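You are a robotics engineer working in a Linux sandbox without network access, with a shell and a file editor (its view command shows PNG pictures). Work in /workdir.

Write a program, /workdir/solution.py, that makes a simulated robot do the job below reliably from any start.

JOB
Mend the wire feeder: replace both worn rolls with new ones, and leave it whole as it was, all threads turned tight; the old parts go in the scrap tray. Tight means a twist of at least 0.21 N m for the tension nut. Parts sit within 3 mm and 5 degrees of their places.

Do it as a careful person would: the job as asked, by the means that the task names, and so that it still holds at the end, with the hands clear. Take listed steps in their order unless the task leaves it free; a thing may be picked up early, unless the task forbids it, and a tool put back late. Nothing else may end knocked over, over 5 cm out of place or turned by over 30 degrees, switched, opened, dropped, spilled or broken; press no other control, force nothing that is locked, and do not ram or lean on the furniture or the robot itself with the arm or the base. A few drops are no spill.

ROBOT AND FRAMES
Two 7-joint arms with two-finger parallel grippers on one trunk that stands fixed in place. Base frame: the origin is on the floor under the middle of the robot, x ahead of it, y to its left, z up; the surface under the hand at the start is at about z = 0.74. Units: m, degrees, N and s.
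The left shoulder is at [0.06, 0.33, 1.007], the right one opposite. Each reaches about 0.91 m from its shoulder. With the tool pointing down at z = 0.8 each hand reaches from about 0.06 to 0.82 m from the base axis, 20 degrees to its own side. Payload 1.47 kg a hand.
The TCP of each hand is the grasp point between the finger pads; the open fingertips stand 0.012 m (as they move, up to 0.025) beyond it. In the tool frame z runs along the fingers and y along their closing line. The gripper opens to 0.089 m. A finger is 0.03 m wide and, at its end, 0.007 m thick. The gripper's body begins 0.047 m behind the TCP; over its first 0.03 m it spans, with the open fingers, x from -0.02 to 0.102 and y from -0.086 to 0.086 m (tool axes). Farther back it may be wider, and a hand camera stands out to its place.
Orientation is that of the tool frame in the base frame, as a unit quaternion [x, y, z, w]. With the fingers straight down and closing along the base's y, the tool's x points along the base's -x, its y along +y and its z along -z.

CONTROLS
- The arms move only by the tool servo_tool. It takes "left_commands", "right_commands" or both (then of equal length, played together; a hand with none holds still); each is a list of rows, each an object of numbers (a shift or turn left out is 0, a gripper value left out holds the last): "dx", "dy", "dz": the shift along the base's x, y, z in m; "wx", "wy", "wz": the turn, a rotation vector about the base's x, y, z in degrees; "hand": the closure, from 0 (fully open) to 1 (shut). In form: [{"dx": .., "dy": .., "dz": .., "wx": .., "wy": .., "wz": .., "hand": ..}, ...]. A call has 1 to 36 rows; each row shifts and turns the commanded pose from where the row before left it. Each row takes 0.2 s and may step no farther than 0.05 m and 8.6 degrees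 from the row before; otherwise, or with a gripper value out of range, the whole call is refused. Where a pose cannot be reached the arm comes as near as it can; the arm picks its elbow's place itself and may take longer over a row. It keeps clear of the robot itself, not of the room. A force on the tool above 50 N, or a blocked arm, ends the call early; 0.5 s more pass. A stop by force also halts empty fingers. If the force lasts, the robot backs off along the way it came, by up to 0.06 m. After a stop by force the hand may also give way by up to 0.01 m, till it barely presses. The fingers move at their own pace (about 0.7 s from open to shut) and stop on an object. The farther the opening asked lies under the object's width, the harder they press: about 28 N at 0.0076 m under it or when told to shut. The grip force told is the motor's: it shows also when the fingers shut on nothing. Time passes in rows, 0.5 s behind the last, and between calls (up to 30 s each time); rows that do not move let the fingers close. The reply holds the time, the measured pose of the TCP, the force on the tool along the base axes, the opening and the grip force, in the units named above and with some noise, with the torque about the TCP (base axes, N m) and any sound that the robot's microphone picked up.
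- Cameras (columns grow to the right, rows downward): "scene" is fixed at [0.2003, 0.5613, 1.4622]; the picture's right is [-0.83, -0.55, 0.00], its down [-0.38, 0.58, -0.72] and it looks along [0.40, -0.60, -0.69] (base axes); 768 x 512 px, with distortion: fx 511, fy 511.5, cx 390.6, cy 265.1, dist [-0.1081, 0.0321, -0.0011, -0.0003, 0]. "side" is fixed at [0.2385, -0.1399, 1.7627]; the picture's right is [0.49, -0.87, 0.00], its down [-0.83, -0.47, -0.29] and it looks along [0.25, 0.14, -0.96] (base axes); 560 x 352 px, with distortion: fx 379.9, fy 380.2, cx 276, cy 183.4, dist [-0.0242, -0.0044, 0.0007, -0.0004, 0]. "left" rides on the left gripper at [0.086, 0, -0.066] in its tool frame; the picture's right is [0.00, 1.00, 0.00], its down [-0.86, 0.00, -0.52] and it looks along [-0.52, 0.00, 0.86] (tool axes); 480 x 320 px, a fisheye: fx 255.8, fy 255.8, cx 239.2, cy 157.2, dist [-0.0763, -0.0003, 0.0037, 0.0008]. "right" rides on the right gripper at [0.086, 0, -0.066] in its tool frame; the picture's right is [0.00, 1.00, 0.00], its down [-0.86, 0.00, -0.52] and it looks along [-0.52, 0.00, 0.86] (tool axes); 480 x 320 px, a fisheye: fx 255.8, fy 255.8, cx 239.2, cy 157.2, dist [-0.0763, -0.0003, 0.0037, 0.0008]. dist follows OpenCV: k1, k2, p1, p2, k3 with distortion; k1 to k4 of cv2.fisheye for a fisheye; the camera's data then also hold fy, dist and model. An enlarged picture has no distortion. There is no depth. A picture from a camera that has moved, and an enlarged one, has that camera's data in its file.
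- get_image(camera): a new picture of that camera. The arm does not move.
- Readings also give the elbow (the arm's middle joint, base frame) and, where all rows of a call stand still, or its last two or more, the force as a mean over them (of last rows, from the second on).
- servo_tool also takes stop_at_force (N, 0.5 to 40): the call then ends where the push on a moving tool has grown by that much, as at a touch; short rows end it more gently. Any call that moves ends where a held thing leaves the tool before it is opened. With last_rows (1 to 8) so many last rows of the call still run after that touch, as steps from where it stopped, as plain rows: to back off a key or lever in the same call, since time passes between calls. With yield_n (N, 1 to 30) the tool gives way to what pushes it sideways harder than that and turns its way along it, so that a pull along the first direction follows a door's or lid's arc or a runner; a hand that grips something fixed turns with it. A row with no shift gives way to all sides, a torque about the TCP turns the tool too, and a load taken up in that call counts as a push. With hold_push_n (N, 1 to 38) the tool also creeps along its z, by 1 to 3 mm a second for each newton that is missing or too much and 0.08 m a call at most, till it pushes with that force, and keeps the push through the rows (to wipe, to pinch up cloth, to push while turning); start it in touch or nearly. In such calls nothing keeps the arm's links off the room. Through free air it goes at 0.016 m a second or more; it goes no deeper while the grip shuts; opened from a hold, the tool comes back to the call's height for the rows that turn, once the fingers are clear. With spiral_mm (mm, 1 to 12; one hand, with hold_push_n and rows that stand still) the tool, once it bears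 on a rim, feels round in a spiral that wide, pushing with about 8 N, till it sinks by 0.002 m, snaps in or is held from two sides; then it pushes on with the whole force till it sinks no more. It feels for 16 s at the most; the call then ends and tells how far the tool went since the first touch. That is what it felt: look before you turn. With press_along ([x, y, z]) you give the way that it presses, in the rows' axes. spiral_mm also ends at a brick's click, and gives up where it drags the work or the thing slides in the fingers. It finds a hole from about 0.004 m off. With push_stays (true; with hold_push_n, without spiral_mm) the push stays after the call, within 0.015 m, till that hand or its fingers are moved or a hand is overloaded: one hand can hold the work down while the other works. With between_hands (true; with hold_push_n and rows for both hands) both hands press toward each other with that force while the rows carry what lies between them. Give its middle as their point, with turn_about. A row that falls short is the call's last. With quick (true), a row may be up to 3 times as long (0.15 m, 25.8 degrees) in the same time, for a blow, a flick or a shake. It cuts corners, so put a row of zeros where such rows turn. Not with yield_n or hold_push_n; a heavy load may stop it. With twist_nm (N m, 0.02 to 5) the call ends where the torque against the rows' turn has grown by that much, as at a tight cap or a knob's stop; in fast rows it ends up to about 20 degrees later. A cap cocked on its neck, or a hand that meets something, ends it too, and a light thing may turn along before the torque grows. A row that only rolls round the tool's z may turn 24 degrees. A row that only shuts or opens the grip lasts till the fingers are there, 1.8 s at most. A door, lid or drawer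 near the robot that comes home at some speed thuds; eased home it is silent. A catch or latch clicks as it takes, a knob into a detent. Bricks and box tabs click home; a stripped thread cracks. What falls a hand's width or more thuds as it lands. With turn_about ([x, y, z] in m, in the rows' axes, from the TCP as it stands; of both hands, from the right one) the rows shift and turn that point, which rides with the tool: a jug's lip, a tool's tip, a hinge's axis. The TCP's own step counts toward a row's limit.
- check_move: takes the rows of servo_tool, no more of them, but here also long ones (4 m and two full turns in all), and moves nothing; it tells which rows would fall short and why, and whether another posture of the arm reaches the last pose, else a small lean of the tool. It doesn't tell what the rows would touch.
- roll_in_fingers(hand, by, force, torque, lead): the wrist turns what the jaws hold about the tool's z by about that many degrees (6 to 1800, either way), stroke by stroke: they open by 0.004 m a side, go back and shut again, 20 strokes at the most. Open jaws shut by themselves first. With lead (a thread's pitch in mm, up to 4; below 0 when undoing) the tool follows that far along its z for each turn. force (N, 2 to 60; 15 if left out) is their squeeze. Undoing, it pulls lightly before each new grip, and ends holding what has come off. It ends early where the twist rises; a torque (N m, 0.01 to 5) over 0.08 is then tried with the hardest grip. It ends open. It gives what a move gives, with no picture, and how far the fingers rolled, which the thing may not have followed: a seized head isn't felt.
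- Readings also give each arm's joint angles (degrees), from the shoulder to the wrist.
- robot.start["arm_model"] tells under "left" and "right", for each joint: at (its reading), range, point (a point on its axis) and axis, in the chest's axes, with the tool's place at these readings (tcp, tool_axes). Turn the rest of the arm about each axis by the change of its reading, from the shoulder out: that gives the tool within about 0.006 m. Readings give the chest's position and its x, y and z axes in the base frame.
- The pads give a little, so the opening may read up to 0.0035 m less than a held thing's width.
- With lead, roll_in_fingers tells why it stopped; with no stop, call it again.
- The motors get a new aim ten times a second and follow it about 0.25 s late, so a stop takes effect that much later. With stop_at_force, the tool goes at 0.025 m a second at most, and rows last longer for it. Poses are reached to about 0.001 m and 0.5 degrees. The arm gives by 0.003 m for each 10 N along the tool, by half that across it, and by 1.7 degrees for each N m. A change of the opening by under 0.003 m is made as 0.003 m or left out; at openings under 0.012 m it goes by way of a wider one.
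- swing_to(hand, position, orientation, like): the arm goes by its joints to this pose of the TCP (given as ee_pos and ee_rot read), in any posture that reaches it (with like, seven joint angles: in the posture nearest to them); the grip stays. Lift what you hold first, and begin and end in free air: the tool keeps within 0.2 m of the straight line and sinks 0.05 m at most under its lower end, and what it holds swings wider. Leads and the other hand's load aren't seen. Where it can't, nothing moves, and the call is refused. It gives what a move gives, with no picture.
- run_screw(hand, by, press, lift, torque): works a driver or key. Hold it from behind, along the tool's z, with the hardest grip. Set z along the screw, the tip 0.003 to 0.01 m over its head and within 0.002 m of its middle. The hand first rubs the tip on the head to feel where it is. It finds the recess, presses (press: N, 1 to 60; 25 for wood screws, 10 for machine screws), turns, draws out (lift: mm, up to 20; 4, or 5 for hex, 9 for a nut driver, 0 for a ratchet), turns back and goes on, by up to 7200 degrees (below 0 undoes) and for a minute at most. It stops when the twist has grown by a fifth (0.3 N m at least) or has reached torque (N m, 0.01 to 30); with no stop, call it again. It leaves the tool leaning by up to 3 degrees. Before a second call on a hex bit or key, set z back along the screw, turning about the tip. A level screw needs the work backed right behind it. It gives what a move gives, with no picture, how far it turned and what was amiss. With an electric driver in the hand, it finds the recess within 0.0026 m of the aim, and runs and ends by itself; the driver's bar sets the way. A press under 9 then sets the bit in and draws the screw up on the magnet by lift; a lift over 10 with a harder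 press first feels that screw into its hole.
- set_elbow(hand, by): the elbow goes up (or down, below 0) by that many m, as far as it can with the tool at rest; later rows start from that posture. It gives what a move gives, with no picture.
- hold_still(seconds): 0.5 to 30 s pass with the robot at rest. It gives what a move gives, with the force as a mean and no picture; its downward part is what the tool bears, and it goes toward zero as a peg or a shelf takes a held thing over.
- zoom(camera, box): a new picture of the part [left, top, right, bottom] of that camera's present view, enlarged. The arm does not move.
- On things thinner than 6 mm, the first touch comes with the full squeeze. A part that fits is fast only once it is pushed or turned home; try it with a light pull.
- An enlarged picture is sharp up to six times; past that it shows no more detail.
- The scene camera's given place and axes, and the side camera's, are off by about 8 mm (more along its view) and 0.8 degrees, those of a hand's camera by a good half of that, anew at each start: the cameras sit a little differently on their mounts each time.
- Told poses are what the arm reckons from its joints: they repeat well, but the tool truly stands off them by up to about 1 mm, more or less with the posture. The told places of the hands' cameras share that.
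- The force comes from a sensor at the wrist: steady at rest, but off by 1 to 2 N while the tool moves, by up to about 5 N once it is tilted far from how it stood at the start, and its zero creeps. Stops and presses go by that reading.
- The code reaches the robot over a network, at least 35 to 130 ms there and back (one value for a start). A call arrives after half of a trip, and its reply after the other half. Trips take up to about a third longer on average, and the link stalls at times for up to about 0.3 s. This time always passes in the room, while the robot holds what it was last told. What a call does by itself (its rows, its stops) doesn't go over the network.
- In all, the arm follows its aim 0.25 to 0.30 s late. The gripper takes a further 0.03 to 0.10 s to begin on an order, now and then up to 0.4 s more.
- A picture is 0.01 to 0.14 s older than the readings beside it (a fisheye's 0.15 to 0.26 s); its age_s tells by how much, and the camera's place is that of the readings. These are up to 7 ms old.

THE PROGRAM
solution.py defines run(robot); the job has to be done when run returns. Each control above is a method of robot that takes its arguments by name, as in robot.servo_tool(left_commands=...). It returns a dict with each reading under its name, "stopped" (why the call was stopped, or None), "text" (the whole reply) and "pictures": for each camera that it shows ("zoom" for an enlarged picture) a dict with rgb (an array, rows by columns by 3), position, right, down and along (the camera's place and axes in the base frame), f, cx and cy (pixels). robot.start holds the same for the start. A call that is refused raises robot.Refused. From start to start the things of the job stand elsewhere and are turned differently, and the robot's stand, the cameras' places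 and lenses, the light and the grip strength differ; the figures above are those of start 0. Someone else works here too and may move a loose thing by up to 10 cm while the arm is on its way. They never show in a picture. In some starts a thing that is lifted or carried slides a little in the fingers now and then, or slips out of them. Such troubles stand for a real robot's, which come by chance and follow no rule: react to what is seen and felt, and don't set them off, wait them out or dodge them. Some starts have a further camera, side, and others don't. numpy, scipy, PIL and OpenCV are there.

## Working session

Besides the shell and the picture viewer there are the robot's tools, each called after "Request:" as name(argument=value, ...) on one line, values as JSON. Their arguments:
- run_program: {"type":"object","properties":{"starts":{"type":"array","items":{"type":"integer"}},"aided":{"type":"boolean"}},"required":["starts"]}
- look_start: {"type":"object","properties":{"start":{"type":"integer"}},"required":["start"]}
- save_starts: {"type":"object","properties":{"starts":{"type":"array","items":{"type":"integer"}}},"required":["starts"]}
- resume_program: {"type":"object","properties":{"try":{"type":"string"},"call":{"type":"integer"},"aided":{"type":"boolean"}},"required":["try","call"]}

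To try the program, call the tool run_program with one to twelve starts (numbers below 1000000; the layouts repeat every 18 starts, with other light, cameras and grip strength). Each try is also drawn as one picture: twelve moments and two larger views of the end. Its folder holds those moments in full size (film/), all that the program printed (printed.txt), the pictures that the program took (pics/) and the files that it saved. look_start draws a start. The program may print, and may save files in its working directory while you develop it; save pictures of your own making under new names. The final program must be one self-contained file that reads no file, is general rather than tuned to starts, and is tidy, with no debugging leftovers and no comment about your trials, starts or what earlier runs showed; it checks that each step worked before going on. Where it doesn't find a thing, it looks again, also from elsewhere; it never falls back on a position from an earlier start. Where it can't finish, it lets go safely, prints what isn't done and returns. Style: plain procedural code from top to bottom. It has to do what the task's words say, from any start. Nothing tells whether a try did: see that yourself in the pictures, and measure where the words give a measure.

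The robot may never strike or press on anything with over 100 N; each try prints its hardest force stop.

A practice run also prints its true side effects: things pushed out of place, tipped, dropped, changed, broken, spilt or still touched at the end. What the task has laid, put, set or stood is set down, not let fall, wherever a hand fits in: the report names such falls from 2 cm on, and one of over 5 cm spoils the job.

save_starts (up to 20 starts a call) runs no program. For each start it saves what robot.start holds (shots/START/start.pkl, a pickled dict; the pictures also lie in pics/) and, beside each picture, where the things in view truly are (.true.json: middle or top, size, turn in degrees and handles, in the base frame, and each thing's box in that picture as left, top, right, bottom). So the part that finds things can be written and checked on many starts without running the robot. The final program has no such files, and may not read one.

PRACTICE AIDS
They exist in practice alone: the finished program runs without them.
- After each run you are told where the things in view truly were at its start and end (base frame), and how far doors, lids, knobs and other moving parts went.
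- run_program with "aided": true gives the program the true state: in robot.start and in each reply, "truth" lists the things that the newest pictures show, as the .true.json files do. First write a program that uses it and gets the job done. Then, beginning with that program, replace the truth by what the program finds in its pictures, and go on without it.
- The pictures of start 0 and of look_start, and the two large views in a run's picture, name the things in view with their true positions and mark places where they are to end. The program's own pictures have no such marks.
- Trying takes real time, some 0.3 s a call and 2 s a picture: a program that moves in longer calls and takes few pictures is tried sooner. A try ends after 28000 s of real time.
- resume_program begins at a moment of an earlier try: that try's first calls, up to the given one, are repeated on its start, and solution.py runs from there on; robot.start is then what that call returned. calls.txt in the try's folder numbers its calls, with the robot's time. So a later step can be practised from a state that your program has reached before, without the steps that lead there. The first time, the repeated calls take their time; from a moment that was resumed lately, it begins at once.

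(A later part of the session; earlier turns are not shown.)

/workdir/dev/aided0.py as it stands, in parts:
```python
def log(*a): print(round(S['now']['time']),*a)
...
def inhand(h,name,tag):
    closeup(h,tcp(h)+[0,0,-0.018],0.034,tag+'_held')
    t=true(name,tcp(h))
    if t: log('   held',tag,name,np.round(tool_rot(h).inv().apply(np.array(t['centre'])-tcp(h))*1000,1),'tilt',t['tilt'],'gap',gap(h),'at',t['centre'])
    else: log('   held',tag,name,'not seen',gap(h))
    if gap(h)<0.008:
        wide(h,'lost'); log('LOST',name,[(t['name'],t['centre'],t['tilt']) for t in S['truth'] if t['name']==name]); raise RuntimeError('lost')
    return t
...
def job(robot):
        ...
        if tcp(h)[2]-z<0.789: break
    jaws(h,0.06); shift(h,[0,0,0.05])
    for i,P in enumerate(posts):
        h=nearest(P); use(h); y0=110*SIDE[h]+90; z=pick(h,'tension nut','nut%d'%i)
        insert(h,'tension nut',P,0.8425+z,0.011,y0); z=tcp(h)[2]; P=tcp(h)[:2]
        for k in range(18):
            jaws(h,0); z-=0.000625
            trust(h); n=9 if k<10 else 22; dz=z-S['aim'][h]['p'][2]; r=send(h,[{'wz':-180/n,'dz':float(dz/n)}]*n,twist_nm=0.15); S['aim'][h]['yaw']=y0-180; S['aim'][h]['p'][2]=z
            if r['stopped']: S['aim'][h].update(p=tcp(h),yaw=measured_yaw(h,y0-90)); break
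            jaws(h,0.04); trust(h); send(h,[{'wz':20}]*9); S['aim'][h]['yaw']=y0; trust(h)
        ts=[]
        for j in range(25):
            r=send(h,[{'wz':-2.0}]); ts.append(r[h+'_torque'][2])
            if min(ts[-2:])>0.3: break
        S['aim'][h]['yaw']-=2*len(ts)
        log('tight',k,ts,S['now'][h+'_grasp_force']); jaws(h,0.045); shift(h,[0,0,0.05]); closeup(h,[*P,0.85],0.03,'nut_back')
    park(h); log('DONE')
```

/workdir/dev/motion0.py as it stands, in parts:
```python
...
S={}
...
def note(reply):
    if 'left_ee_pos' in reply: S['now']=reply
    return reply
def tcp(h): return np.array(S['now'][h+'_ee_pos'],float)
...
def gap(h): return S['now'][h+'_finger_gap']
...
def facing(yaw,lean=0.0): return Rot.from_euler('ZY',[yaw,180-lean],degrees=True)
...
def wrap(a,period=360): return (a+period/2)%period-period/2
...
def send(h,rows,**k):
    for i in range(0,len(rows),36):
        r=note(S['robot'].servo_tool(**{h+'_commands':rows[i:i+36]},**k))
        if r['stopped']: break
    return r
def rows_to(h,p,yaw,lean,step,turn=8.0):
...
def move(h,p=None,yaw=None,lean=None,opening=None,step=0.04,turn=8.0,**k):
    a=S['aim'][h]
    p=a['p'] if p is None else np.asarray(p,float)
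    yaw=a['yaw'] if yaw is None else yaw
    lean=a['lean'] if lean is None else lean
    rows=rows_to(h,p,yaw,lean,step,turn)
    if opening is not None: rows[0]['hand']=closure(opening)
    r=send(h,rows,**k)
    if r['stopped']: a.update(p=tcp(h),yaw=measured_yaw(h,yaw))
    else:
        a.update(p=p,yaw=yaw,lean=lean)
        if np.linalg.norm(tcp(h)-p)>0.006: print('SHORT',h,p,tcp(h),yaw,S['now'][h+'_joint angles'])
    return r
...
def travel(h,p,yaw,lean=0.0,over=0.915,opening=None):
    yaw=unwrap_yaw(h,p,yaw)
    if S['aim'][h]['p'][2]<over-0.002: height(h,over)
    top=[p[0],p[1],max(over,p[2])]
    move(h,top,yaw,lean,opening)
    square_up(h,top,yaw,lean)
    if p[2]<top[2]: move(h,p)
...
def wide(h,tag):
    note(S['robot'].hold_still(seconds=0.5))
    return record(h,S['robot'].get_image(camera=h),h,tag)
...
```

View /workdir/runs/017_start1/film.png

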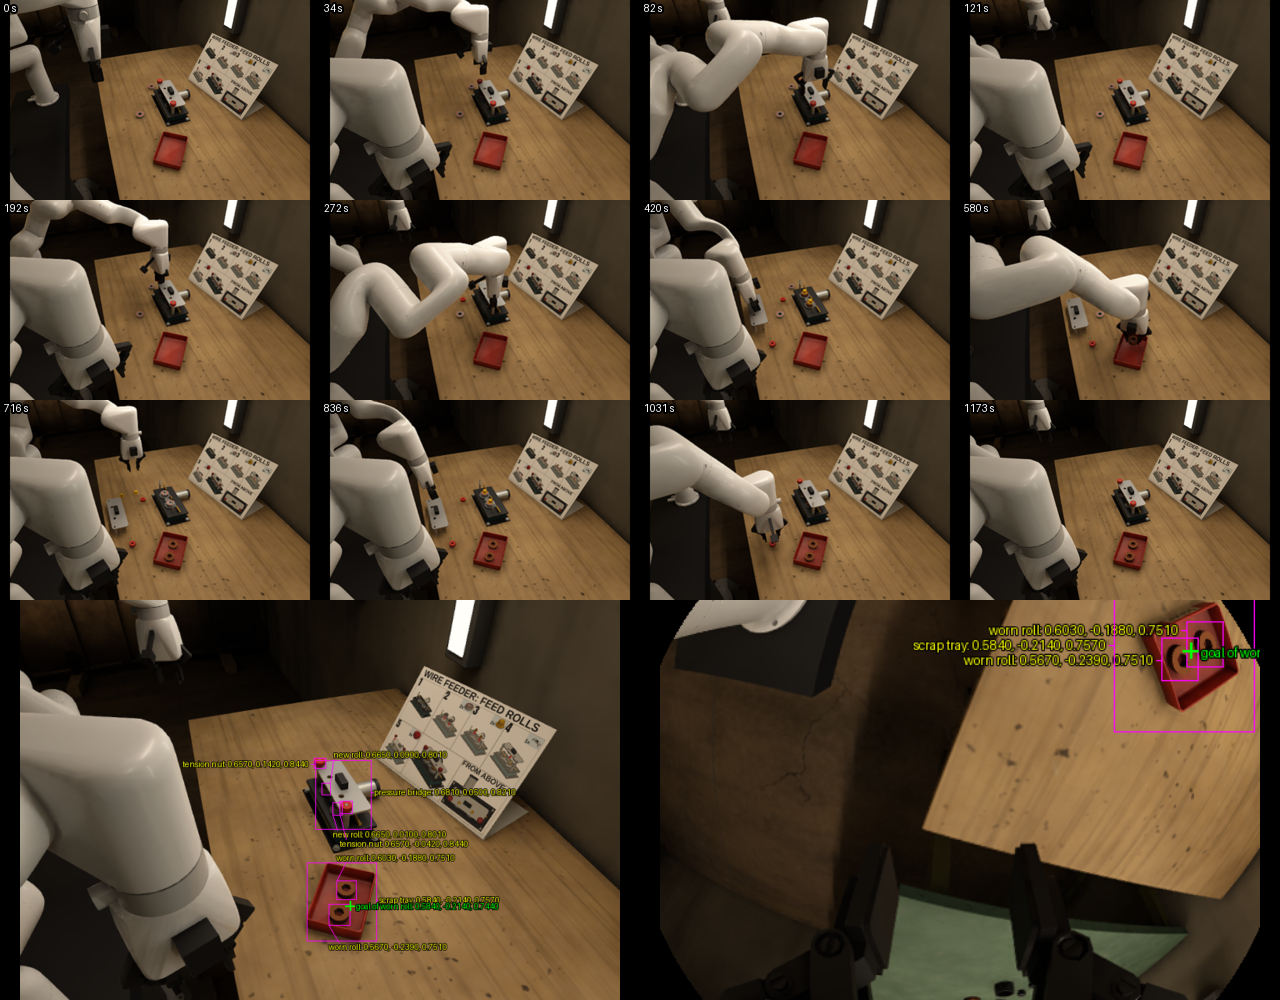

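Request:
run_program(starts=[2,3,4,5,6,7], aided=true)

```text
start 2: the program crashed; ended at 498 s after 326 calls; force stops 0; side effects: wf worn0 is still touched; picture: runs/018_start2/film.png
truly, at the start (base frame, m): new roll middle [0.635, 0.097, 0.747], turned 113.0 degrees; new roll middle [0.369, -0.045, 0.747], turned -113.0 degrees; pressure bridge middle [0.531, -0.05, 0.821], turned -90.0 degrees; roll cap middle [0.515, -0.01, 0.817], turned -90.0 degrees; roll cap middle [0.515, -0.09, 0.817], turned -90.0 degrees; tension nut middle [0.507, 0.042, 0.844], turned -90.0 degrees; tension nut middle [0.507, -0.142, 0.844], turned -90.0 degrees; worn roll middle [0.515, -0.01, 0.801], turned -90.0 degrees; worn roll middle [0.515, -0.09, 0.801], turned -90.0 degrees; scrap top [0.544, -0.349, 0.744], turned -80.0 degrees; scrap tray middle [0.544, -0.349, 0.757], turned -80.0 degrees
truly, at the end (base frame, m): new roll middle [0.635, 0.097, 0.747], turned 113.0 degrees; new roll middle [0.369, -0.045, 0.747], turned -113.0 degrees; pressure bridge middle [0.261, -0.05, 0.775], turned -90.0 degrees; roll cap middle [0.411, 0.05, 0.748], turned -90.0 degrees; roll cap middle [0.321, -0.219, 0.748], turned 0.0 degrees; tension nut middle [0.511, 0.129, 0.749], turned -15.0 degrees; tension nut middle [0.401, -0.229, 0.749], turned 16.0 degrees; worn roll middle [0.495, -0.35, 0.908], turned 0.0 degrees; worn roll middle [0.515, -0.09, 0.801], turned -90.0 degrees; scrap top [0.544, -0.349, 0.744], turned -80.0 degrees; scrap tray middle [0.544, -0.349, 0.757], turned -80.0 degrees
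rue
356    held off tension nut [-1.   0.3 20.9] tilt 1 gap 0.0272 at [0.508, -0.142, 0.871]
368    held carried tension nut [-0.8 -0.  20.9] tilt 0 gap 0.0272 at [0.401, -0.229, 0.778]
370 put tension nut [ 0.4011 -0.2298  0.7696] True
397 bridge off True
399    held off pressure bridge [ 8.8  0.5 42.2] tilt 0 gap 0.0441 at [0.531, -0.05, 0.908]
405    held carried pressure bridge [ 8.6 -0.3 42.5] tilt 0 gap 0.0441 at [0.261, -0.05, 0.796]
408 bridge put [ 0.2607 -0.0505  0.8191] 1.4210854715202004e-14
422    held gripped roll cap [-0.4  0.4 20.1] tilt 0 gap 0.0181 at [0.515, -0.01, 0.817]
425 cap off ['heard: pop']
426    held off roll cap [-0.1 -0.  20.4] tilt 0 gap 0.0181 at [0.515, -0.01, 0.842]
432    held carried roll cap [-0.9 -0.2 20.6] tilt 0 gap 0.0181 at [0.412, 0.05, 0.779]
435 put roll cap [0.4112 0.0501 0.7689] True
449    held gripped roll cap [-0.5  0.2 20. ] tilt 0 gap 0.0181 at [0.515, -0.09, 0.817]
451 cap off ['heard: pop']
452    held off roll cap [-0.3 -0.1 20.4] tilt 0 gap 0.0181 at [0.515, -0.09, 0.842]
464    held carried roll cap [-0.4 -0.1 20.5] tilt 0 gap 0.0181 at [0.321, -0.22, 0.779]
467 put roll cap [ 0.3209 -0.2198  0.7687] True
485    held gripped worn roll [ 0.2  0.  20.2] tilt 0 gap 0.0401 at [0.515, -0.01, 0.801]
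489    held off worn roll [ 0.3  0.6 19.7] tilt 0 gap 0.0401 at [0.515, -0.01, 0.831]
Traceback (most recent call last):
  File "solution.py", line 178, in run
    try: job(robot)
         ~~~^^^^^^^
  File "solution.py", line 232, in job
    travel(h,[T[0]-0.05,T[1],0.93],0); wide(h,'tray')
    ~~~~~~^^^^^^^^^^^^^^^^^^^^^^^^^^^
  File "solution.py", line 64, in travel
    square_up(h,top,yaw,lean)
    ~~~~~~~~~^^^^^^^^^^^^^^^^
  File "solution.py", line 57, in square_up
    note(S['robot'].swing_to(hand=h,position=list(map(float,p)),orientation=list(map(float,facing(yaw,lean).as_quat())),like=list(map(float,like))))
         ~~~~~~~~~~~~~~~~~~~^^^^^^^^^^^^^^^^^^^^^^^^^^^^^^^^^^^^^^^^^^^^^^^^^^^^^^^^^^^^^^^^^^^^^^^^^^^^^^^^^^^^^^^^^^^^^^^^^^^^^^^^^^^^^^^^^^^^^^^
Refused: it found no way there; nothing moved

start 3: the program ran to its end; ended at 1104 s after 757 calls; force stops 0; side effects: none; picture: runs/018_start3/film.png
truly, at the start (base frame, m): new roll middle [0.557, 0.308, 0.747], turned 132.0 degrees; new roll middle [0.465, 0.123, 0.747], turned -134.0 degrees; pressure bridge middle [0.581, 0.0, 0.821], turned -90.0 degrees; roll cap middle [0.565, 0.04, 0.817], turned -90.0 degrees; roll cap middle [0.565, -0.04, 0.817], turned -90.0 degrees; tension nut middle [0.557, 0.092, 0.844], turned -90.0 degrees; tension nut middle [0.557, -0.092, 0.844], turned -90.0 degrees; worn roll middle [0.565, 0.04, 0.801], turned -90.0 degrees; worn roll middle [0.565, -0.04, 0.801], turned -90.0 degrees; scrap top [0.609, -0.242, 0.744], turned -117.0 degrees; scrap tray middle [0.609, -0.242, 0.757], turned -117.0 degrees
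truly, at the end (base frame, m): new roll middle [0.565, 0.04, 0.801], turned -30.0 degrees; new roll middle [0.566, -0.04, 0.801], turned 150.0 degrees; pressure bridge middle [0.581, 0.0, 0.821], turned -90.0 degrees; roll cap middle [0.565, 0.04, 0.817], turned -90.0 degrees; roll cap middle [0.565, -0.04, 0.817], turned -90.0 degrees; tension nut middle [0.557, 0.092, 0.844], turned -108.0 degrees; tension nut middle [0.557, -0.092, 0.844], turned -115.0 degrees; worn roll middle [0.623, -0.216, 0.751], turned -117.0 degrees; worn roll middle [0.596, -0.269, 0.751], turned -117.0 degrees; scrap top [0.609, -0.242, 0.744], turned -117.0 degrees; scrap tray middle [0.609, -0.242, 0.757], turned -117.0 degrees
ilt 0 gap 0.0401 at [0.465, 0.123, 0.747]
648    held lifted new roll [ 0.1  0.7 20.4] tilt 0 gap 0.0401 at [0.465, 0.123, 0.767]
656    held over new roll [ 0.1 -0.1 20.2] tilt 0 gap 0.0401 at [0.565, -0.04, 0.831]
661 insert new roll -0.0002
664 {'name': 'new roll', 'centre': [0.566, -0.04, 0.801], 'size': [0.039, 0.04, 0.014], 'yaw': 150.0, 'tilt': 0, 'foot_top_z': [0.794, 0.808]}
686    held gripped roll cap [ 0.2  0.2 20.9] tilt 0 gap 0.0181 at [0.642, 0.18, 0.749]
689    held lifted roll cap [ 0.2  0.7 21.1] tilt 0 gap 0.0181 at [0.642, 0.18, 0.769]
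702    held over roll cap [ 0.8 -0.1 21.3] tilt 0 gap 0.0181 at [0.564, 0.04, 0.842]
706 insert roll cap 0.0008
712 snap ['heard: snap'] [-3.1  2.5 10.3] 0.8086
715 {'name': 'roll cap', 'centre': [0.565, 0.04, 0.817], 'size': [0.026, 0.026, 0.017], 'yaw': -90.0, 'tilt': 0, 'foot_top_z': [0.808, 0.825]}
738    held gripped roll cap [ 0.  -0.2 20.5] tilt 0 gap 0.0181 at [0.462, -0.09, 0.749]
740    held lifted roll cap [ 0.9  0.2 20.5] tilt 0 gap 0.0181 at [0.461, -0.09, 0.769]
746    held over roll cap [ 0.8 -0.4 21.2] tilt 0 gap 0.0181 at [0.564, -0.04, 0.842]
755 insert roll cap 0.0003
SHORT right [ 0.5657 -0.0398  0.8318] [ 0.566  -0.0398  0.8383] 0.0 [28.9, 29.4, 1.0, 98.9, -0.6, 51.4, -149.7]
SHORT right [ 0.5657 -0.0398  0.8308] [ 0.5656 -0.0402  0.8376] 0.0 [28.9, 29.6, 1.1, 98.7, -0.7, 51.7, -149.7]
761 snap ['heard: snap'] [-6.1 -3.2 12.6] 0.8081
765 {'name': 'roll cap', 'centre': [0.565, -0.04, 0.817], 'size': [0.026, 0.026, 0.017], 'yaw': -90.0, 'tilt': 0, 'foot_top_z': [0.808, 0.825]}
800    held over pressure bridge [ 8.7  0.  43.5] tilt 0 gap 0.0441 at [0.582, 0.0, 0.899]
809 bridge in 0.845
811 bridge down 0.8267 [-0.7  0.1 -3.8]
814 bridge down 0.7862 [-2.3  1.1  1.3]
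837    held gripped tension nut [-0.1  0.3 19.2] tilt 0 gap 0.0268 at [0.561, 0.179, 0.749]
839    held lifted tension nut [ 0.   0.1 19.1] tilt 0 gap 0.0268 at [0.561, 0.179, 0.769]
846    held over tension nut [ 0.4  0.2 19. ] tilt 0 gap 0.0268 at [0.557, 0.092, 0.878]
849 insert tension nut -0.0003
950 tight 12 [0.22, 0.24, 0.27, 0.17, 0.31, 0.35] 28.0
978    held gripped tension nut [-0.2 -0.4 18.3] tilt 1 gap 0.0272 at [0.462, -0.179, 0.749]
980    held lifted tension nut [ 0.4 -1.1 18.4] tilt 1 gap 0.0272 at [0.463, -0.179, 0.769]
992    held over tension nut [-0.3  0.1 18. ] tilt 1 gap 0.0272 at [0.557, -0.092, 0.878]
995 insert tension nut -0.0002
1094 tight 12 [0.18, 0.22, 0.25, 0.23, 0.17, 0.31, 0.32] 28.4
1104 DONE

start 4: the program ran to its end; ended at 405 s after 259 calls; force stops 0; side effects: none; picture: runs/018_start4/film.png
truly, at the start (base frame, m): new roll middle [0.649, 0.323, 0.747], turned -13.0 degrees; new roll middle [0.533, 0.384, 0.747], turned 6.0 degrees; pressure bridge middle [0.531, 0.05, 0.821], turned -90.0 degrees; roll cap middle [0.515, 0.09, 0.817], turned -90.0 degrees; roll cap middle [0.515, 0.01, 0.817], turned -90.0 degrees; tension nut middle [0.507, 0.142, 0.844], turned -90.0 degrees; tension nut middle [0.507, -0.042, 0.844], turned -90.0 degrees; worn roll middle [0.515, 0.09, 0.801], turned -90.0 degrees; worn roll middle [0.515, 0.01, 0.801], turned -90.0 degrees; scrap top [0.595, -0.201, 0.744], turned -82.0 degrees; scrap tray middle [0.595, -0.201, 0.757], turned -82.0 degrees
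truly, at the end (base frame, m): new roll middle [0.649, 0.323, 0.747], turned -13.0 degrees; new roll middle [0.533, 0.384, 0.747], turned 6.0 degrees; pressure bridge middle [0.333, 0.0, 0.775], turned -49.0 degrees; roll cap middle [0.515, 0.09, 0.817], turned -90.0 degrees; roll cap middle [0.515, 0.01, 0.817], turned -90.0 degrees; tension nut middle [0.51, 0.229, 0.749], turned -14.0 degrees; tension nut middle [0.451, -0.129, 0.749], turned 15.0 degrees; worn roll middle [0.515, 0.09, 0.801], turned -90.0 degrees; worn roll middle [0.515, 0.01, 0.801], turned -90.0 degrees; scrap top [0.595, -0.201, 0.744], turned -82.0 degrees; scrap tray middle [0.595, -0.201, 0.757], turned -82.0 degrees
106 leaflet [(array([0.303, 0.001, 0.052]), -79.0)]
106 bridge spot left [0.311 0.05 ]
219 nut off True
220    held off tension nut [-1.   0.5 21.2] tilt 0 gap 0.0271 at [0.506, 0.141, 0.871]
227    held carried tension nut [-1.3 -0.3 20.9] tilt 0 gap 0.0271 at [0.51, 0.229, 0.778]
229 put tension nut [0.511  0.2298 0.7696] True
351 nut off True
352    held off tension nut [-0.   0.2 19.8] tilt 0 gap 0.0268 at [0.507, -0.042, 0.871]
364    held carried tension nut [-1.  -0.6 20.4] tilt 0 gap 0.0268 at [0.451, -0.129, 0.778]
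366 put tension nut [ 0.4506 -0.1302  0.7691] True
395 bridge off True
397    held off pressure bridge [ 9.  -0.3 42.4] tilt 0 gap 0.0439 at [0.531, 0.05, 0.908]
404    held carried pressure bridge [ -8.6 -50.3  67.1] tilt 0 gap 0.0 at [0.333, 0.0, 0.775]
405 LOST pressure bridge [('pressure bridge', [0.333, 0.0, 0.775], 0)]
405 FAILED lost

start 5: the program ran to its end; ended at 588 s after 409 calls; force stops 0; side effects: wf roll0 is still touched; picture: runs/018_start5/film.png
truly, at the start (base frame, m): new roll middle [0.522, 0.265, 0.747], turned -171.0 degrees; new roll middle [0.674, 0.135, 0.747], turned -163.0 degrees; pressure bridge middle [0.581, 0.0, 0.821], turned -90.0 degrees; roll cap middle [0.565, 0.04, 0.817], turned -90.0 degrees; roll cap middle [0.565, -0.04, 0.817], turned -90.0 degrees; tension nut middle [0.557, 0.092, 0.844], turned -90.0 degrees; tension nut middle [0.557, -0.092, 0.844], turned -90.0 degrees; worn roll middle [0.565, 0.04, 0.801], turned -90.0 degrees; worn roll middle [0.565, -0.04, 0.801], turned -90.0 degrees; scrap top [0.546, -0.282, 0.744], turned -65.0 degrees; scrap tray middle [0.546, -0.282, 0.757], turned -65.0 degrees
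truly, at the end (base frame, m): new roll middle [0.565, 0.038, 0.808], turned 29.0 degrees; new roll middle [0.674, 0.135, 0.747], turned -163.0 degrees; pressure bridge middle [0.361, -0.001, 0.775], turned -90.0 degrees; roll cap middle [0.462, 0.089, 0.748], turned -90.0 degrees; roll cap middle [0.461, -0.09, 0.748], turned -90.0 degrees; tension nut middle [0.621, 0.228, 0.749], turned -14.0 degrees; tension nut middle [0.401, -0.18, 0.749], turned 18.0 degrees; worn roll middle [0.534, -0.255, 0.751], turned -65.0 degrees; worn roll middle [0.559, -0.309, 0.751], turned -65.0 degrees; scrap top [0.546, -0.282, 0.744], turned -65.0 degrees; leaflet middle [0.84, -0.057, 0.873], turned -93.0 degrees; scrap tray middle [0.546, -0.282, 0.757], turned -65.0 degrees
ension nut [-1.   0.8 20.7] tilt 0 gap 0.0272 at [0.556, 0.091, 0.87]
231    held carried tension nut [-1.   0.5 20.8] tilt 0 gap 0.0272 at [0.621, 0.229, 0.778]
234 put tension nut [0.6207 0.2297 0.77  ] True
355 nut off True
356    held off tension nut [-0.2  0.1 20.3] tilt 1 gap 0.0272 at [0.557, -0.092, 0.871]
367    held carried tension nut [ 0.4 -0.1 21.2] tilt 1 gap 0.0272 at [0.401, -0.181, 0.778]
370 put tension nut [ 0.4009 -0.1799  0.7698] True
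399 bridge off True
401    held off pressure bridge [ 9.4 -1.2 42.7] tilt 0 gap 0.0439 at [0.581, -0.001, 0.907]
408    held carried pressure bridge [ 9.3 -1.  42.5] tilt 0 gap 0.0439 at [0.36, -0.001, 0.795]
411 bridge put [3.607e-01 5.000e-04 8.191e-01] 0.0
424    held gripped roll cap [-0.4 -1.1 20.1] tilt 0 gap 0.018 at [0.565, 0.04, 0.817]
427 cap off ['heard: pop']
428    held off roll cap [-0.3 -0.5 20.4] tilt 0 gap 0.018 at [0.565, 0.039, 0.842]
433    held carried roll cap [-0.2 -1.1 20.3] tilt 0 gap 0.018 at [0.461, 0.089, 0.779]
436 put roll cap [0.461  0.0899 0.7689] True
459    held gripped roll cap [ 0.3 -0.2 21.1] tilt 0 gap 0.018 at [0.565, -0.04, 0.817]
461 cap off ['heard: pop']
462    held off roll cap [ 0.7 -0.3 21.3] tilt 0 gap 0.018 at [0.564, -0.04, 0.841]
468    held carried roll cap [ 0.7  0.3 21.4] tilt 0 gap 0.018 at [0.46, -0.089, 0.778]
470 put roll cap [ 0.4611 -0.09    0.7698] True
486    held gripped worn roll [-0.3  0.1 20. ] tilt 0 gap 0.04 at [0.565, 0.04, 0.801]
490    held off worn roll [-0.4  0.3 20.5] tilt 0 gap 0.04 at [0.565, 0.04, 0.83]
502    held carried worn roll [-0.3  0.1 20.5] tilt 0 gap 0.04 at [0.533, -0.255, 0.781]
505 put worn roll [ 0.5338 -0.2544  0.7711] True
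520    held gripped worn roll [ 0.  -0.3 20. ] tilt 0 gap 0.04 at [0.565, -0.04, 0.801]
524    held off worn roll [-0.2  0.3 20.2] tilt 0 gap 0.04 at [0.565, -0.04, 0.831]
536    held carried worn roll [ 0.  -0.4 20.6] tilt 0 gap 0.04 at [0.558, -0.309, 0.781]
539 put worn roll [ 0.5588 -0.3089  0.7711] True
564    held gripped new roll [ 0.5  0.7 20.4] tilt 0 gap 0.04 at [0.523, 0.265, 0.747]
566    held lifted new roll [ 0.2  0.2 20.3] tilt 0 gap 0.04 at [0.522, 0.265, 0.767]
576    held over new roll [ 1.1  0.3 20.5] tilt 1 gap 0.04 at [0.565, 0.039, 0.83]
583 insert new roll 0.0136
587 spiral 0.0061 [-0.0001 -0.0002] ['the left tool went since the first touch: [-0.0002, 0.0007, -0.0071]']
588    held spiral new roll [ 1.6 -0.1 19.6] tilt 16 gap 0.04 at [0.565, 0.038, 0.808]
588 FAILED insert

start 6: the program crashed; ended at 613 s after 397 calls; force stops 0; side effects: none; picture: runs/018_start6/film.png
truly, at the start (base frame, m): new roll middle [0.546, -0.096, 0.747], turned -6.0 degrees; new roll middle [0.597, 0.15, 0.747], turned -35.0 degrees; pressure bridge middle [0.681, 0.0, 0.821], turned -90.0 degrees; roll cap middle [0.665, 0.04, 0.817], turned -90.0 degrees; roll cap middle [0.665, -0.04, 0.817], turned -90.0 degrees; tension nut middle [0.657, 0.092, 0.844], turned -90.0 degrees; tension nut middle [0.657, -0.092, 0.844], turned -90.0 degrees; worn roll middle [0.665, 0.04, 0.801], turned -90.0 degrees; worn roll middle [0.665, -0.04, 0.801], turned -90.0 degrees; scrap top [0.774, -0.271, 0.744], turned -69.0 degrees
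truly, at the end (base frame, m): new roll middle [0.546, -0.096, 0.747], turned -6.0 degrees; new roll middle [0.597, 0.15, 0.747], turned -35.0 degrees; pressure bridge middle [0.442, -0.001, 0.775], turned -90.0 degrees; roll cap middle [0.611, 0.239, 0.748], turned -180.0 degrees; roll cap middle [0.551, -0.189, 0.748], turned -14.0 degrees; tension nut middle [0.691, 0.179, 0.749], turned -11.0 degrees; tension nut middle [0.631, -0.189, 0.749], turned 18.0 degrees; worn roll middle [0.761, -0.243, 0.751], turned 111.0 degrees; worn roll middle [0.667, -0.04, 0.809], turned -88.0 degrees; scrap top [0.774, -0.271, 0.744], turned -69.0 degrees; scrap tray middle [0.774, -0.271, 0.757], turned -69.0 degrees; leaflet middle [0.911, 0.066, 0.873], turned -101.0 degrees
]
499 put roll cap [ 0.5509 -0.1901  0.7697] True
524    held gripped worn roll [ 0.2  0.1 21. ] tilt 0 gap 0.04 at [0.665, 0.04, 0.801]
528    held off worn roll [ 0.3 -0.  21.3] tilt 0 gap 0.04 at [0.665, 0.04, 0.83]
536    held carried worn roll [ 0.2 -0.6 20.9] tilt 0 gap 0.04 at [0.561, -0.001, 0.777]
539 put worn roll [ 5.618e-01 -6.000e-04  7.682e-01] True
564    held gripped worn roll [-0.   0.3 20.3] tilt 0 gap 0.04 at [0.561, -0.001, 0.747]
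567    held lifted worn roll [-0.1  0.1 20.2] tilt 0 gap 0.04 at [0.561, -0.001, 0.767]
579    held carried worn roll [ 0.2  0.4 20. ] tilt 0 gap 0.04 at [0.761, -0.243, 0.782]
582 put worn roll [ 0.7617 -0.2433  0.7714] True
600    held gripped worn roll [-0.2 -0.4 20.5] tilt 0 gap 0.04 at [0.665, -0.04, 0.801]
604    held off worn roll [-0.2 -0.2 20.3] tilt 0 gap 0.04 at [0.665, -0.04, 0.831]
SHORT right [ 0.78475104 -0.29900741  0.915     ] [ 0.7635 -0.2895  0.92  ] -69.0 [3.6, 69.5, -2.6, 15.6, 2.6, 94.6, -131.1]
Traceback (most recent call last):
  File "solution.py", line 178, in run
    try: job(robot)
         ~~~^^^^^^^
  File "solution.py", line 236, in job
    put(h,'worn roll','scrap%d'%i,T+(1 if i else -1)*0.03*np.array([math.cos(a),math.sin(a)]),TABLE+0.0315,yaw=t['yaw'] if T[1]<0 else t['yaw']+180)
    ~~~^^^^^^^^^^^^^^^^^^^^^^^^^^^^^^^^^^^^^^^^^^^^^^^^^^^^^^^^^^^^^^^^^^^^^^^^^^^^^^^^^^^^^^^^^^^^^^^^^^^^^^^^^^^^^^^^^^^^^^^^^^^^^^^^^^^^^^^^^^^^^
  File "solution.py", line 142, in put
    travel(h,[*xy,low+0.03],freeyaw(h,xy) if yaw is None else yaw)
    ~~~~~~^^^^^^^^^^^^^^^^^^^^^^^^^^^^^^^^^^^^^^^^^^^^^^^^^^^^^^^^
  File "solution.py", line 64, in travel
    square_up(h,top,yaw,lean)
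    ~~~~~~~~~^^^^^^^^^^^^^^^^
  File "solution.py", line 57, in square_up
    note(S['robot'].swing_to(hand=h,position=list(map(float,p)),orientation=list(map(float,facing(yaw,lean).as_quat())),like=list(map(float,like))))
         ~~~~~~~~~~~~~~~~~~~^^^^^^^^^^^^^^^^^^^^^^^^^^^^^^^^^^^^^^^^^^^^^^^^^^^^^^^^^^^^^^^^^^^^^^^^^^^^^^^^^^^^^^^^^^^^^^^^^^^^^^^^^^^^^^^^^^^^^^^
Refused: it found no way there; nothing moved

start 7: the program ran to its end; ended at 1134 s after 790 calls; force stops 0; side effects: none; picture: runs/018_start7/film.png
truly, at the start (base frame, m): new roll middle [0.662, 0.389, 0.747], turned -57.0 degrees; new roll middle [0.626, 0.269, 0.747], turned -134.0 degrees; pressure bridge middle [0.631, 0.05, 0.821], turned -90.0 degrees; roll cap middle [0.615, 0.09, 0.817], turned -90.0 degrees; roll cap middle [0.615, 0.01, 0.817], turned -90.0 degrees; tension nut middle [0.607, 0.142, 0.844], turned -90.0 degrees; tension nut middle [0.607, -0.042, 0.844], turned -90.0 degrees; worn roll middle [0.615, 0.09, 0.801], turned -90.0 degrees; worn roll middle [0.615, 0.01, 0.801], turned -90.0 degrees; scrap top [0.723, -0.207, 0.744], turned -121.0 degrees
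truly, at the end (base frame, m): new roll middle [0.615, 0.09, 0.801], turned 150.0 degrees; new roll middle [0.615, 0.01, 0.801], turned 36.0 degrees; pressure bridge middle [0.632, 0.05, 0.821], turned -90.0 degrees; roll cap middle [0.615, 0.09, 0.817], turned -78.0 degrees; roll cap middle [0.615, 0.01, 0.817], turned -90.0 degrees; tension nut middle [0.607, 0.142, 0.844], turned -108.0 degrees; tension nut middle [0.607, -0.042, 0.844], turned -69.0 degrees; worn roll middle [0.739, -0.181, 0.751], turned -121.0 degrees; worn roll middle [0.708, -0.232, 0.751], turned -121.0 degrees; scrap top [0.723, -0.207, 0.744], turned -121.0 degrees
, -1.1, 55.4, -156.2]
SHORT left [0.6155 0.0901 0.8304] [0.6157 0.09   0.8382] 0.11459152082900914 [21.7, 34.2, 2.0, 91.1, -1.1, 55.4, -156.2]
SHORT left [0.6155 0.0901 0.8294] [0.6157 0.09   0.8382] 0.11459152082900914 [21.7, 34.2, 2.0, 91.1, -1.1, 55.4, -156.2]
SHORT left [0.6155 0.0901 0.8284] [0.6158 0.09   0.8381] 0.11459152082900914 [21.6, 34.2, 2.0, 91.1, -1.1, 55.3, -156.2]
712 snap [] [-12.8   4.4  14.9] 0.8079
717 {'name': 'roll cap', 'centre': [0.615, 0.09, 0.817], 'size': [0.026, 0.026, 0.017], 'yaw': -78.0, 'tilt': 0, 'foot_top_z': [0.808, 0.825]}
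736    held gripped roll cap [ 0.9  0.2 21. ] tilt 0 gap 0.018 at [0.511, -0.04, 0.749]
738    held lifted roll cap [ 0.7 -0.  21.5] tilt 0 gap 0.018 at [0.511, -0.04, 0.768]
744    held over roll cap [ 0.7 -0.4 21.2] tilt 0 gap 0.018 at [0.614, 0.01, 0.842]
749 insert roll cap 0.0003
SHORT left [0.6157 0.0098 0.8323] [0.616  0.0098 0.839 ] -0.11459163542045303 [29.1, 40.7, 1.3, 80.2, -1.2, 58.8, -149.4]
SHORT left [0.6157 0.0098 0.8313] [0.6156 0.0099 0.8381] -0.11459163542045303 [29.0, 40.8, 1.3, 80.3, -1.2, 58.8, -149.4]
756 snap ['heard: snap'] [-2.1  2.6 10.3] 0.8081
760 {'name': 'roll cap', 'centre': [0.615, 0.01, 0.817], 'size': [0.026, 0.026, 0.017], 'yaw': -90.0, 'tilt': 0, 'foot_top_z': [0.808, 0.825]}
788    held over pressure bridge [ 9.4 -0.1 43. ] tilt 0 gap 0.0441 at [0.631, 0.05, 0.899]
796 bridge in 0.8455
800 bridge down 0.7861 [-2.9  0.2  1.8]
826    held gripped tension nut [-0.  -0.3 18.5] tilt 0 gap 0.0273 at [0.531, 0.23, 0.749]
828    held lifted tension nut [-0.1 -0.2 18.2] tilt 0 gap 0.0273 at [0.531, 0.23, 0.769]
836    held over tension nut [-0.7 -0.2 19.2] tilt 0 gap 0.0267 at [0.606, 0.142, 0.877]
844 insert tension nut 0.0002
950 tight 12 [0.19, 0.21, 0.26, 0.26, 0.29, 0.33, 0.27, 0.37, 0.4] 28.1
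983    held gripped tension nut [ 0.4 -0.9 18.7] tilt 0 gap 0.0273 at [0.582, -0.129, 0.749]
985    held lifted tension nut [ 0.4 -0.7 18.8] tilt 0 gap 0.0273 at [0.582, -0.129, 0.769]
997    held over tension nut [ 1.3  1.3 14.6] tilt 0 gap 0.0267 at [0.606, -0.041, 0.882]
1005 insert tension nut 0.0074
1010 spiral -0.004 [ 0.0011 -0.0015] ['the right tool went since the first touch: [0.0007, -0.0017, -0.0115]']
1011    held spiral tension nut [ 1.6  1.  15.2] tilt 0 gap 0.0267 at [0.607, -0.042, 0.851]
1123 tight 11 [0.05, 0.04, 0.06, 0.13, 0.09, 0.1, 0.12, 0.13, 0.09, 0.06, 0.08, 0.08, 0.09, 0.1, 0.09, 0.1, 0.1, 0.14, 0.07, 0.06, 0.05, 0.08, 0.07, 0.08, 0.05] 28.4
1134 DONE
```

```bash
cd /workdir; grep -h -E "MOVED|LOST" runs/018_*/printed.txt | cut -c1-200; for s in 2 3 5 6 7; do echo $s; grep held runs/018_start$s/printed.txt | awk '{print}' | python3 -c "
import sys,re
for l in sys.stdin:
    m=re.search(r'\[(.*?)\]',l)
    if not m: print(l); continue
    v=[float(x) for x in m.group(1).split()]
    t=int(re.search(r'tilt (\d+)',l).group(1))
    if 'bridge' in l: v=[v[0]-9,v[1],v[2]-23]
    if abs(v[0])>1.4 or abs(v[1])>1.3 or abs(v[2]-20)>2.1 or t>1: print('   ',l.strip())
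"; done; tail -30 runs/018_start4/calls.txt | cut -c1-220; tail -12 runs/018_start7/printed.txt
```

```text
405 LOST pressure bridge [('pressure bridge', [0.333, 0.0, 0.775], 0)]
2
3
5
    588    held spiral new roll [ 1.6 -0.1 19.6] tilt 16 gap 0.04 at [0.565, 0.038, 0.808]
6
7
    649    held over new roll [ 0.6  0.5 22.2] tilt 0 gap 0.0396 at [0.614, 0.009, 0.828]
    997    held over tension nut [ 1.3  1.3 14.6] tilt 0 gap 0.0267 at [0.606, -0.041, 0.882]
    1011    held spiral tension nut [ 1.6  1.  15.2] tilt 0 gap 0.0267 at [0.607, -0.042, 0.851]
230 369.5 s hold_still
231 369.6 s zoom
232 370.8 s servo_tool
233 376.6 s servo_tool
234 378.1 s swing_to
235 380.9 s servo_tool
236 381.9 s swing_to
237 382.7 s servo_tool
238 383.8 s hold_still
239 383.9 s get_image
240 384.9 s hold_still
241 385.0 s zoom
242 387.4 s servo_tool
243 389.1 s servo_tool
244 390.1 s hold_still
245 390.2 s get_image
246 395.2 s servo_tool
247 396.2 s hold_still
248 396.3 s get_image
249 397.4 s hold_still
250 397.4 s zoom
251 399.1 s servo_tool
252 400.0 s swing_to
253 401.3 s servo_tool
254 402.4 s hold_still
255 402.4 s get_image
256 403.5 s hold_still
257 403.6 s zoom
258 404.6 s hold_still
259 404.7 s get_image
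828    held lifted tension nut [-0.1 -0.2 18.2] tilt 0 gap 0.0273 at [0.531, 0.23, 0.769]
836    held over tension nut [-0.7 -0.2 19.2] tilt 0 gap 0.0267 at [0.606, 0.142, 0.877]
844 insert tension nut 0.0002
950 tight 12 [0.19, 0.21, 0.26, 0.26, 0.29, 0.33, 0.27, 0.37, 0.4] 28.1
983    held gripped tension nut [ 0.4 -0.9 18.7] tilt 0 gap 0.0273 at [0.582, -0.129, 0.749]
985    held lifted tension nut [ 0.4 -0.7 18.8] tilt 0 gap 0.0273 at [0.582, -0.129, 0.769]
997    held over tension nut [ 1.3  1.3 14.6] tilt 0 gap 0.0267 at [0.606, -0.041, 0.882]
1005 insert tension nut 0.0074
1010 spiral -0.004 [ 0.0011 -0.0015] ['the right tool went since the first touch: [0.0007, -0.0017, -0.0115]']
1011    held spiral tension nut [ 1.6  1.  15.2] tilt 0 gap 0.0267 at [0.607, -0.042, 0.851]
1123 tight 11 [0.05, 0.04, 0.06, 0.13, 0.09, 0.1, 0.12, 0.13, 0.09, 0.06, 0.08, 0.08, 0.09, 0.1, 0.09, 0.1, 0.1, 0.14, 0.07, 0.06, 0.05, 0.08, 0.07, 0.08, 0.05] 28.4
1134 DONE
```

View /workdir/runs/018_start4/film.png

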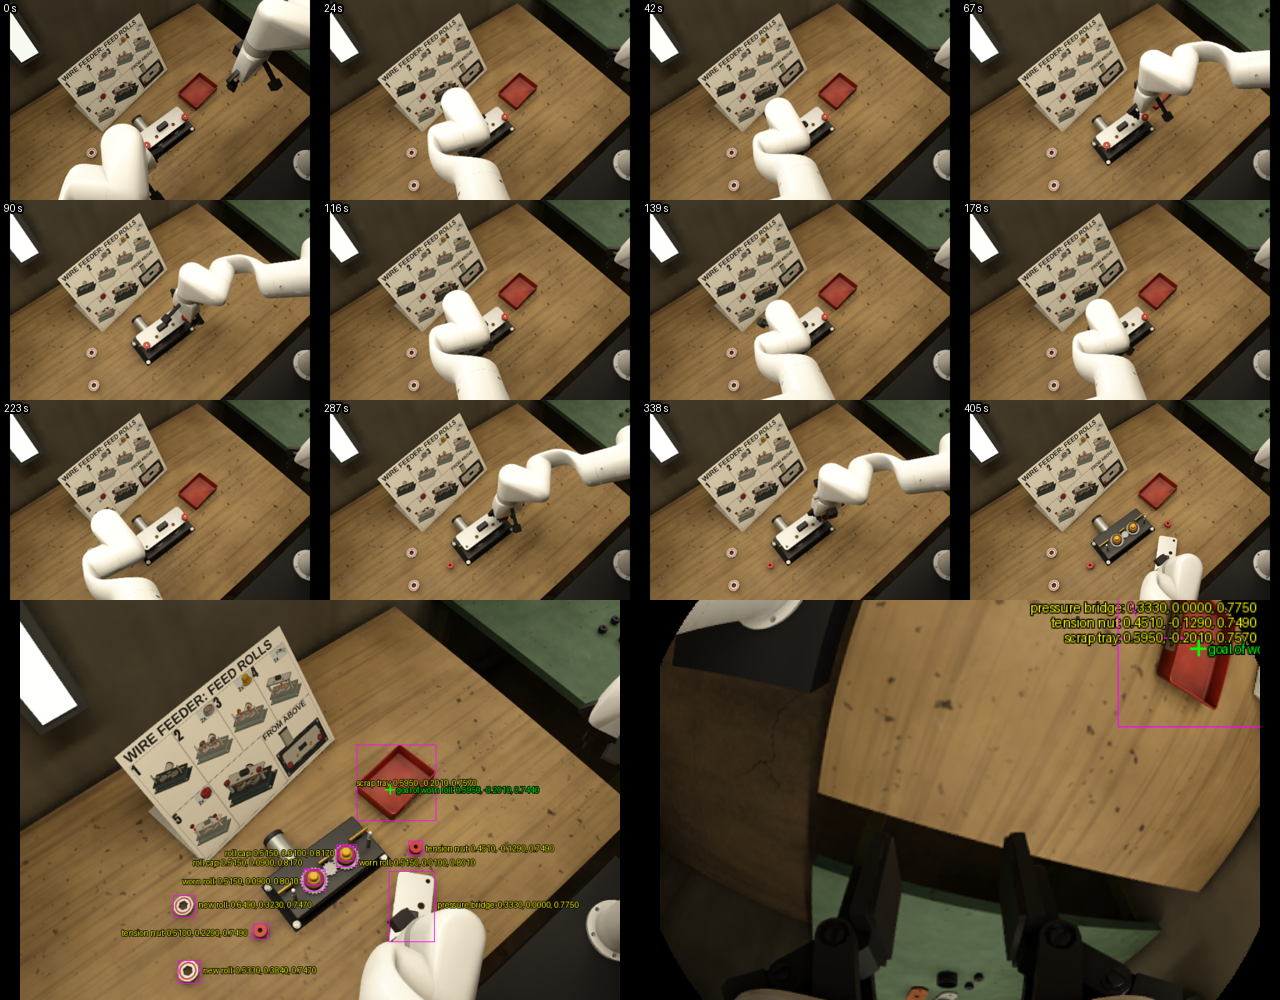

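```bash
cd /workdir && python3 - <<'E'
s=open('dev/motion0.py').read()
s=s.replace("        if r['stopped']: break\n    return r","        if r['stopped']:\n            if not k: print('STOP',round(r['time']),r['stopped'],[l for l in r['text'].split('\\n') if 'heard' in l],tcp(h),gap(h)); wide(h,'stop'); print('    ',[(t['name'],t.get('centre'),t.get('tilt'),t.get('yaw')) for t in S['truth']])\n            break\n    return r")
s=s.replace("""    note(S['robot'].swing_to(hand=h,position=list(map(float,p)),orientation=list(map(float,facing(yaw,lean).as_quat())),like=list(map(float,like))))
""","""    try: r=note(S['robot'].swing_to(hand=h,position=list(map(float,p)),orientation=list(map(float,facing(yaw,lean).as_quat())),like=list(map(float,like))))
    except S['robot'].Refused as e: print('REFUSED',p,yaw,e); return
    if r['stopped']: print('STOP swing',r['stopped'])
""")
s=s.replace("if np.linalg.norm(tcp(h)-p)>0.006: print","if np.linalg.norm(tcp(h)-p)>0.012: print")
open('dev/motion0.py','w').write(s)
s=open('dev/aided0.py').read()
s=s.replace("travel(h,[T[0]-0.05,T[1],0.93],0)","travel(h,[T[0]-0.09,T[1],0.93],-25)")
s=s.replace("T+(1 if i else -1)*0.03*np.array([math.cos(a),math.sin(a)])","T+(1 if i else -1)*0.03*np.array([math.cos(a),math.sin(a)])-[0.025*(T[0]>0.7),0]")
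s=s.replace("wide(h,'lost'); log(","wide(h,'lost'); travel(h,[*tcp(h)[:2],1.0],S['aim'][h]['yaw'],opening=0.089); wide(h,'lost'); log(")
s=s.replace("'tilt',t['tilt'],'gap'","'tilt',t['tilt'],'yaw',round(wrap(t['yaw']-S['aim'][h]['yaw']),1),'gap'")
open('dev/aided0.py','w').write(s)
E
cat dev/motion0.py dev/aided0.py > solution.py
```

```text
(no output)
```

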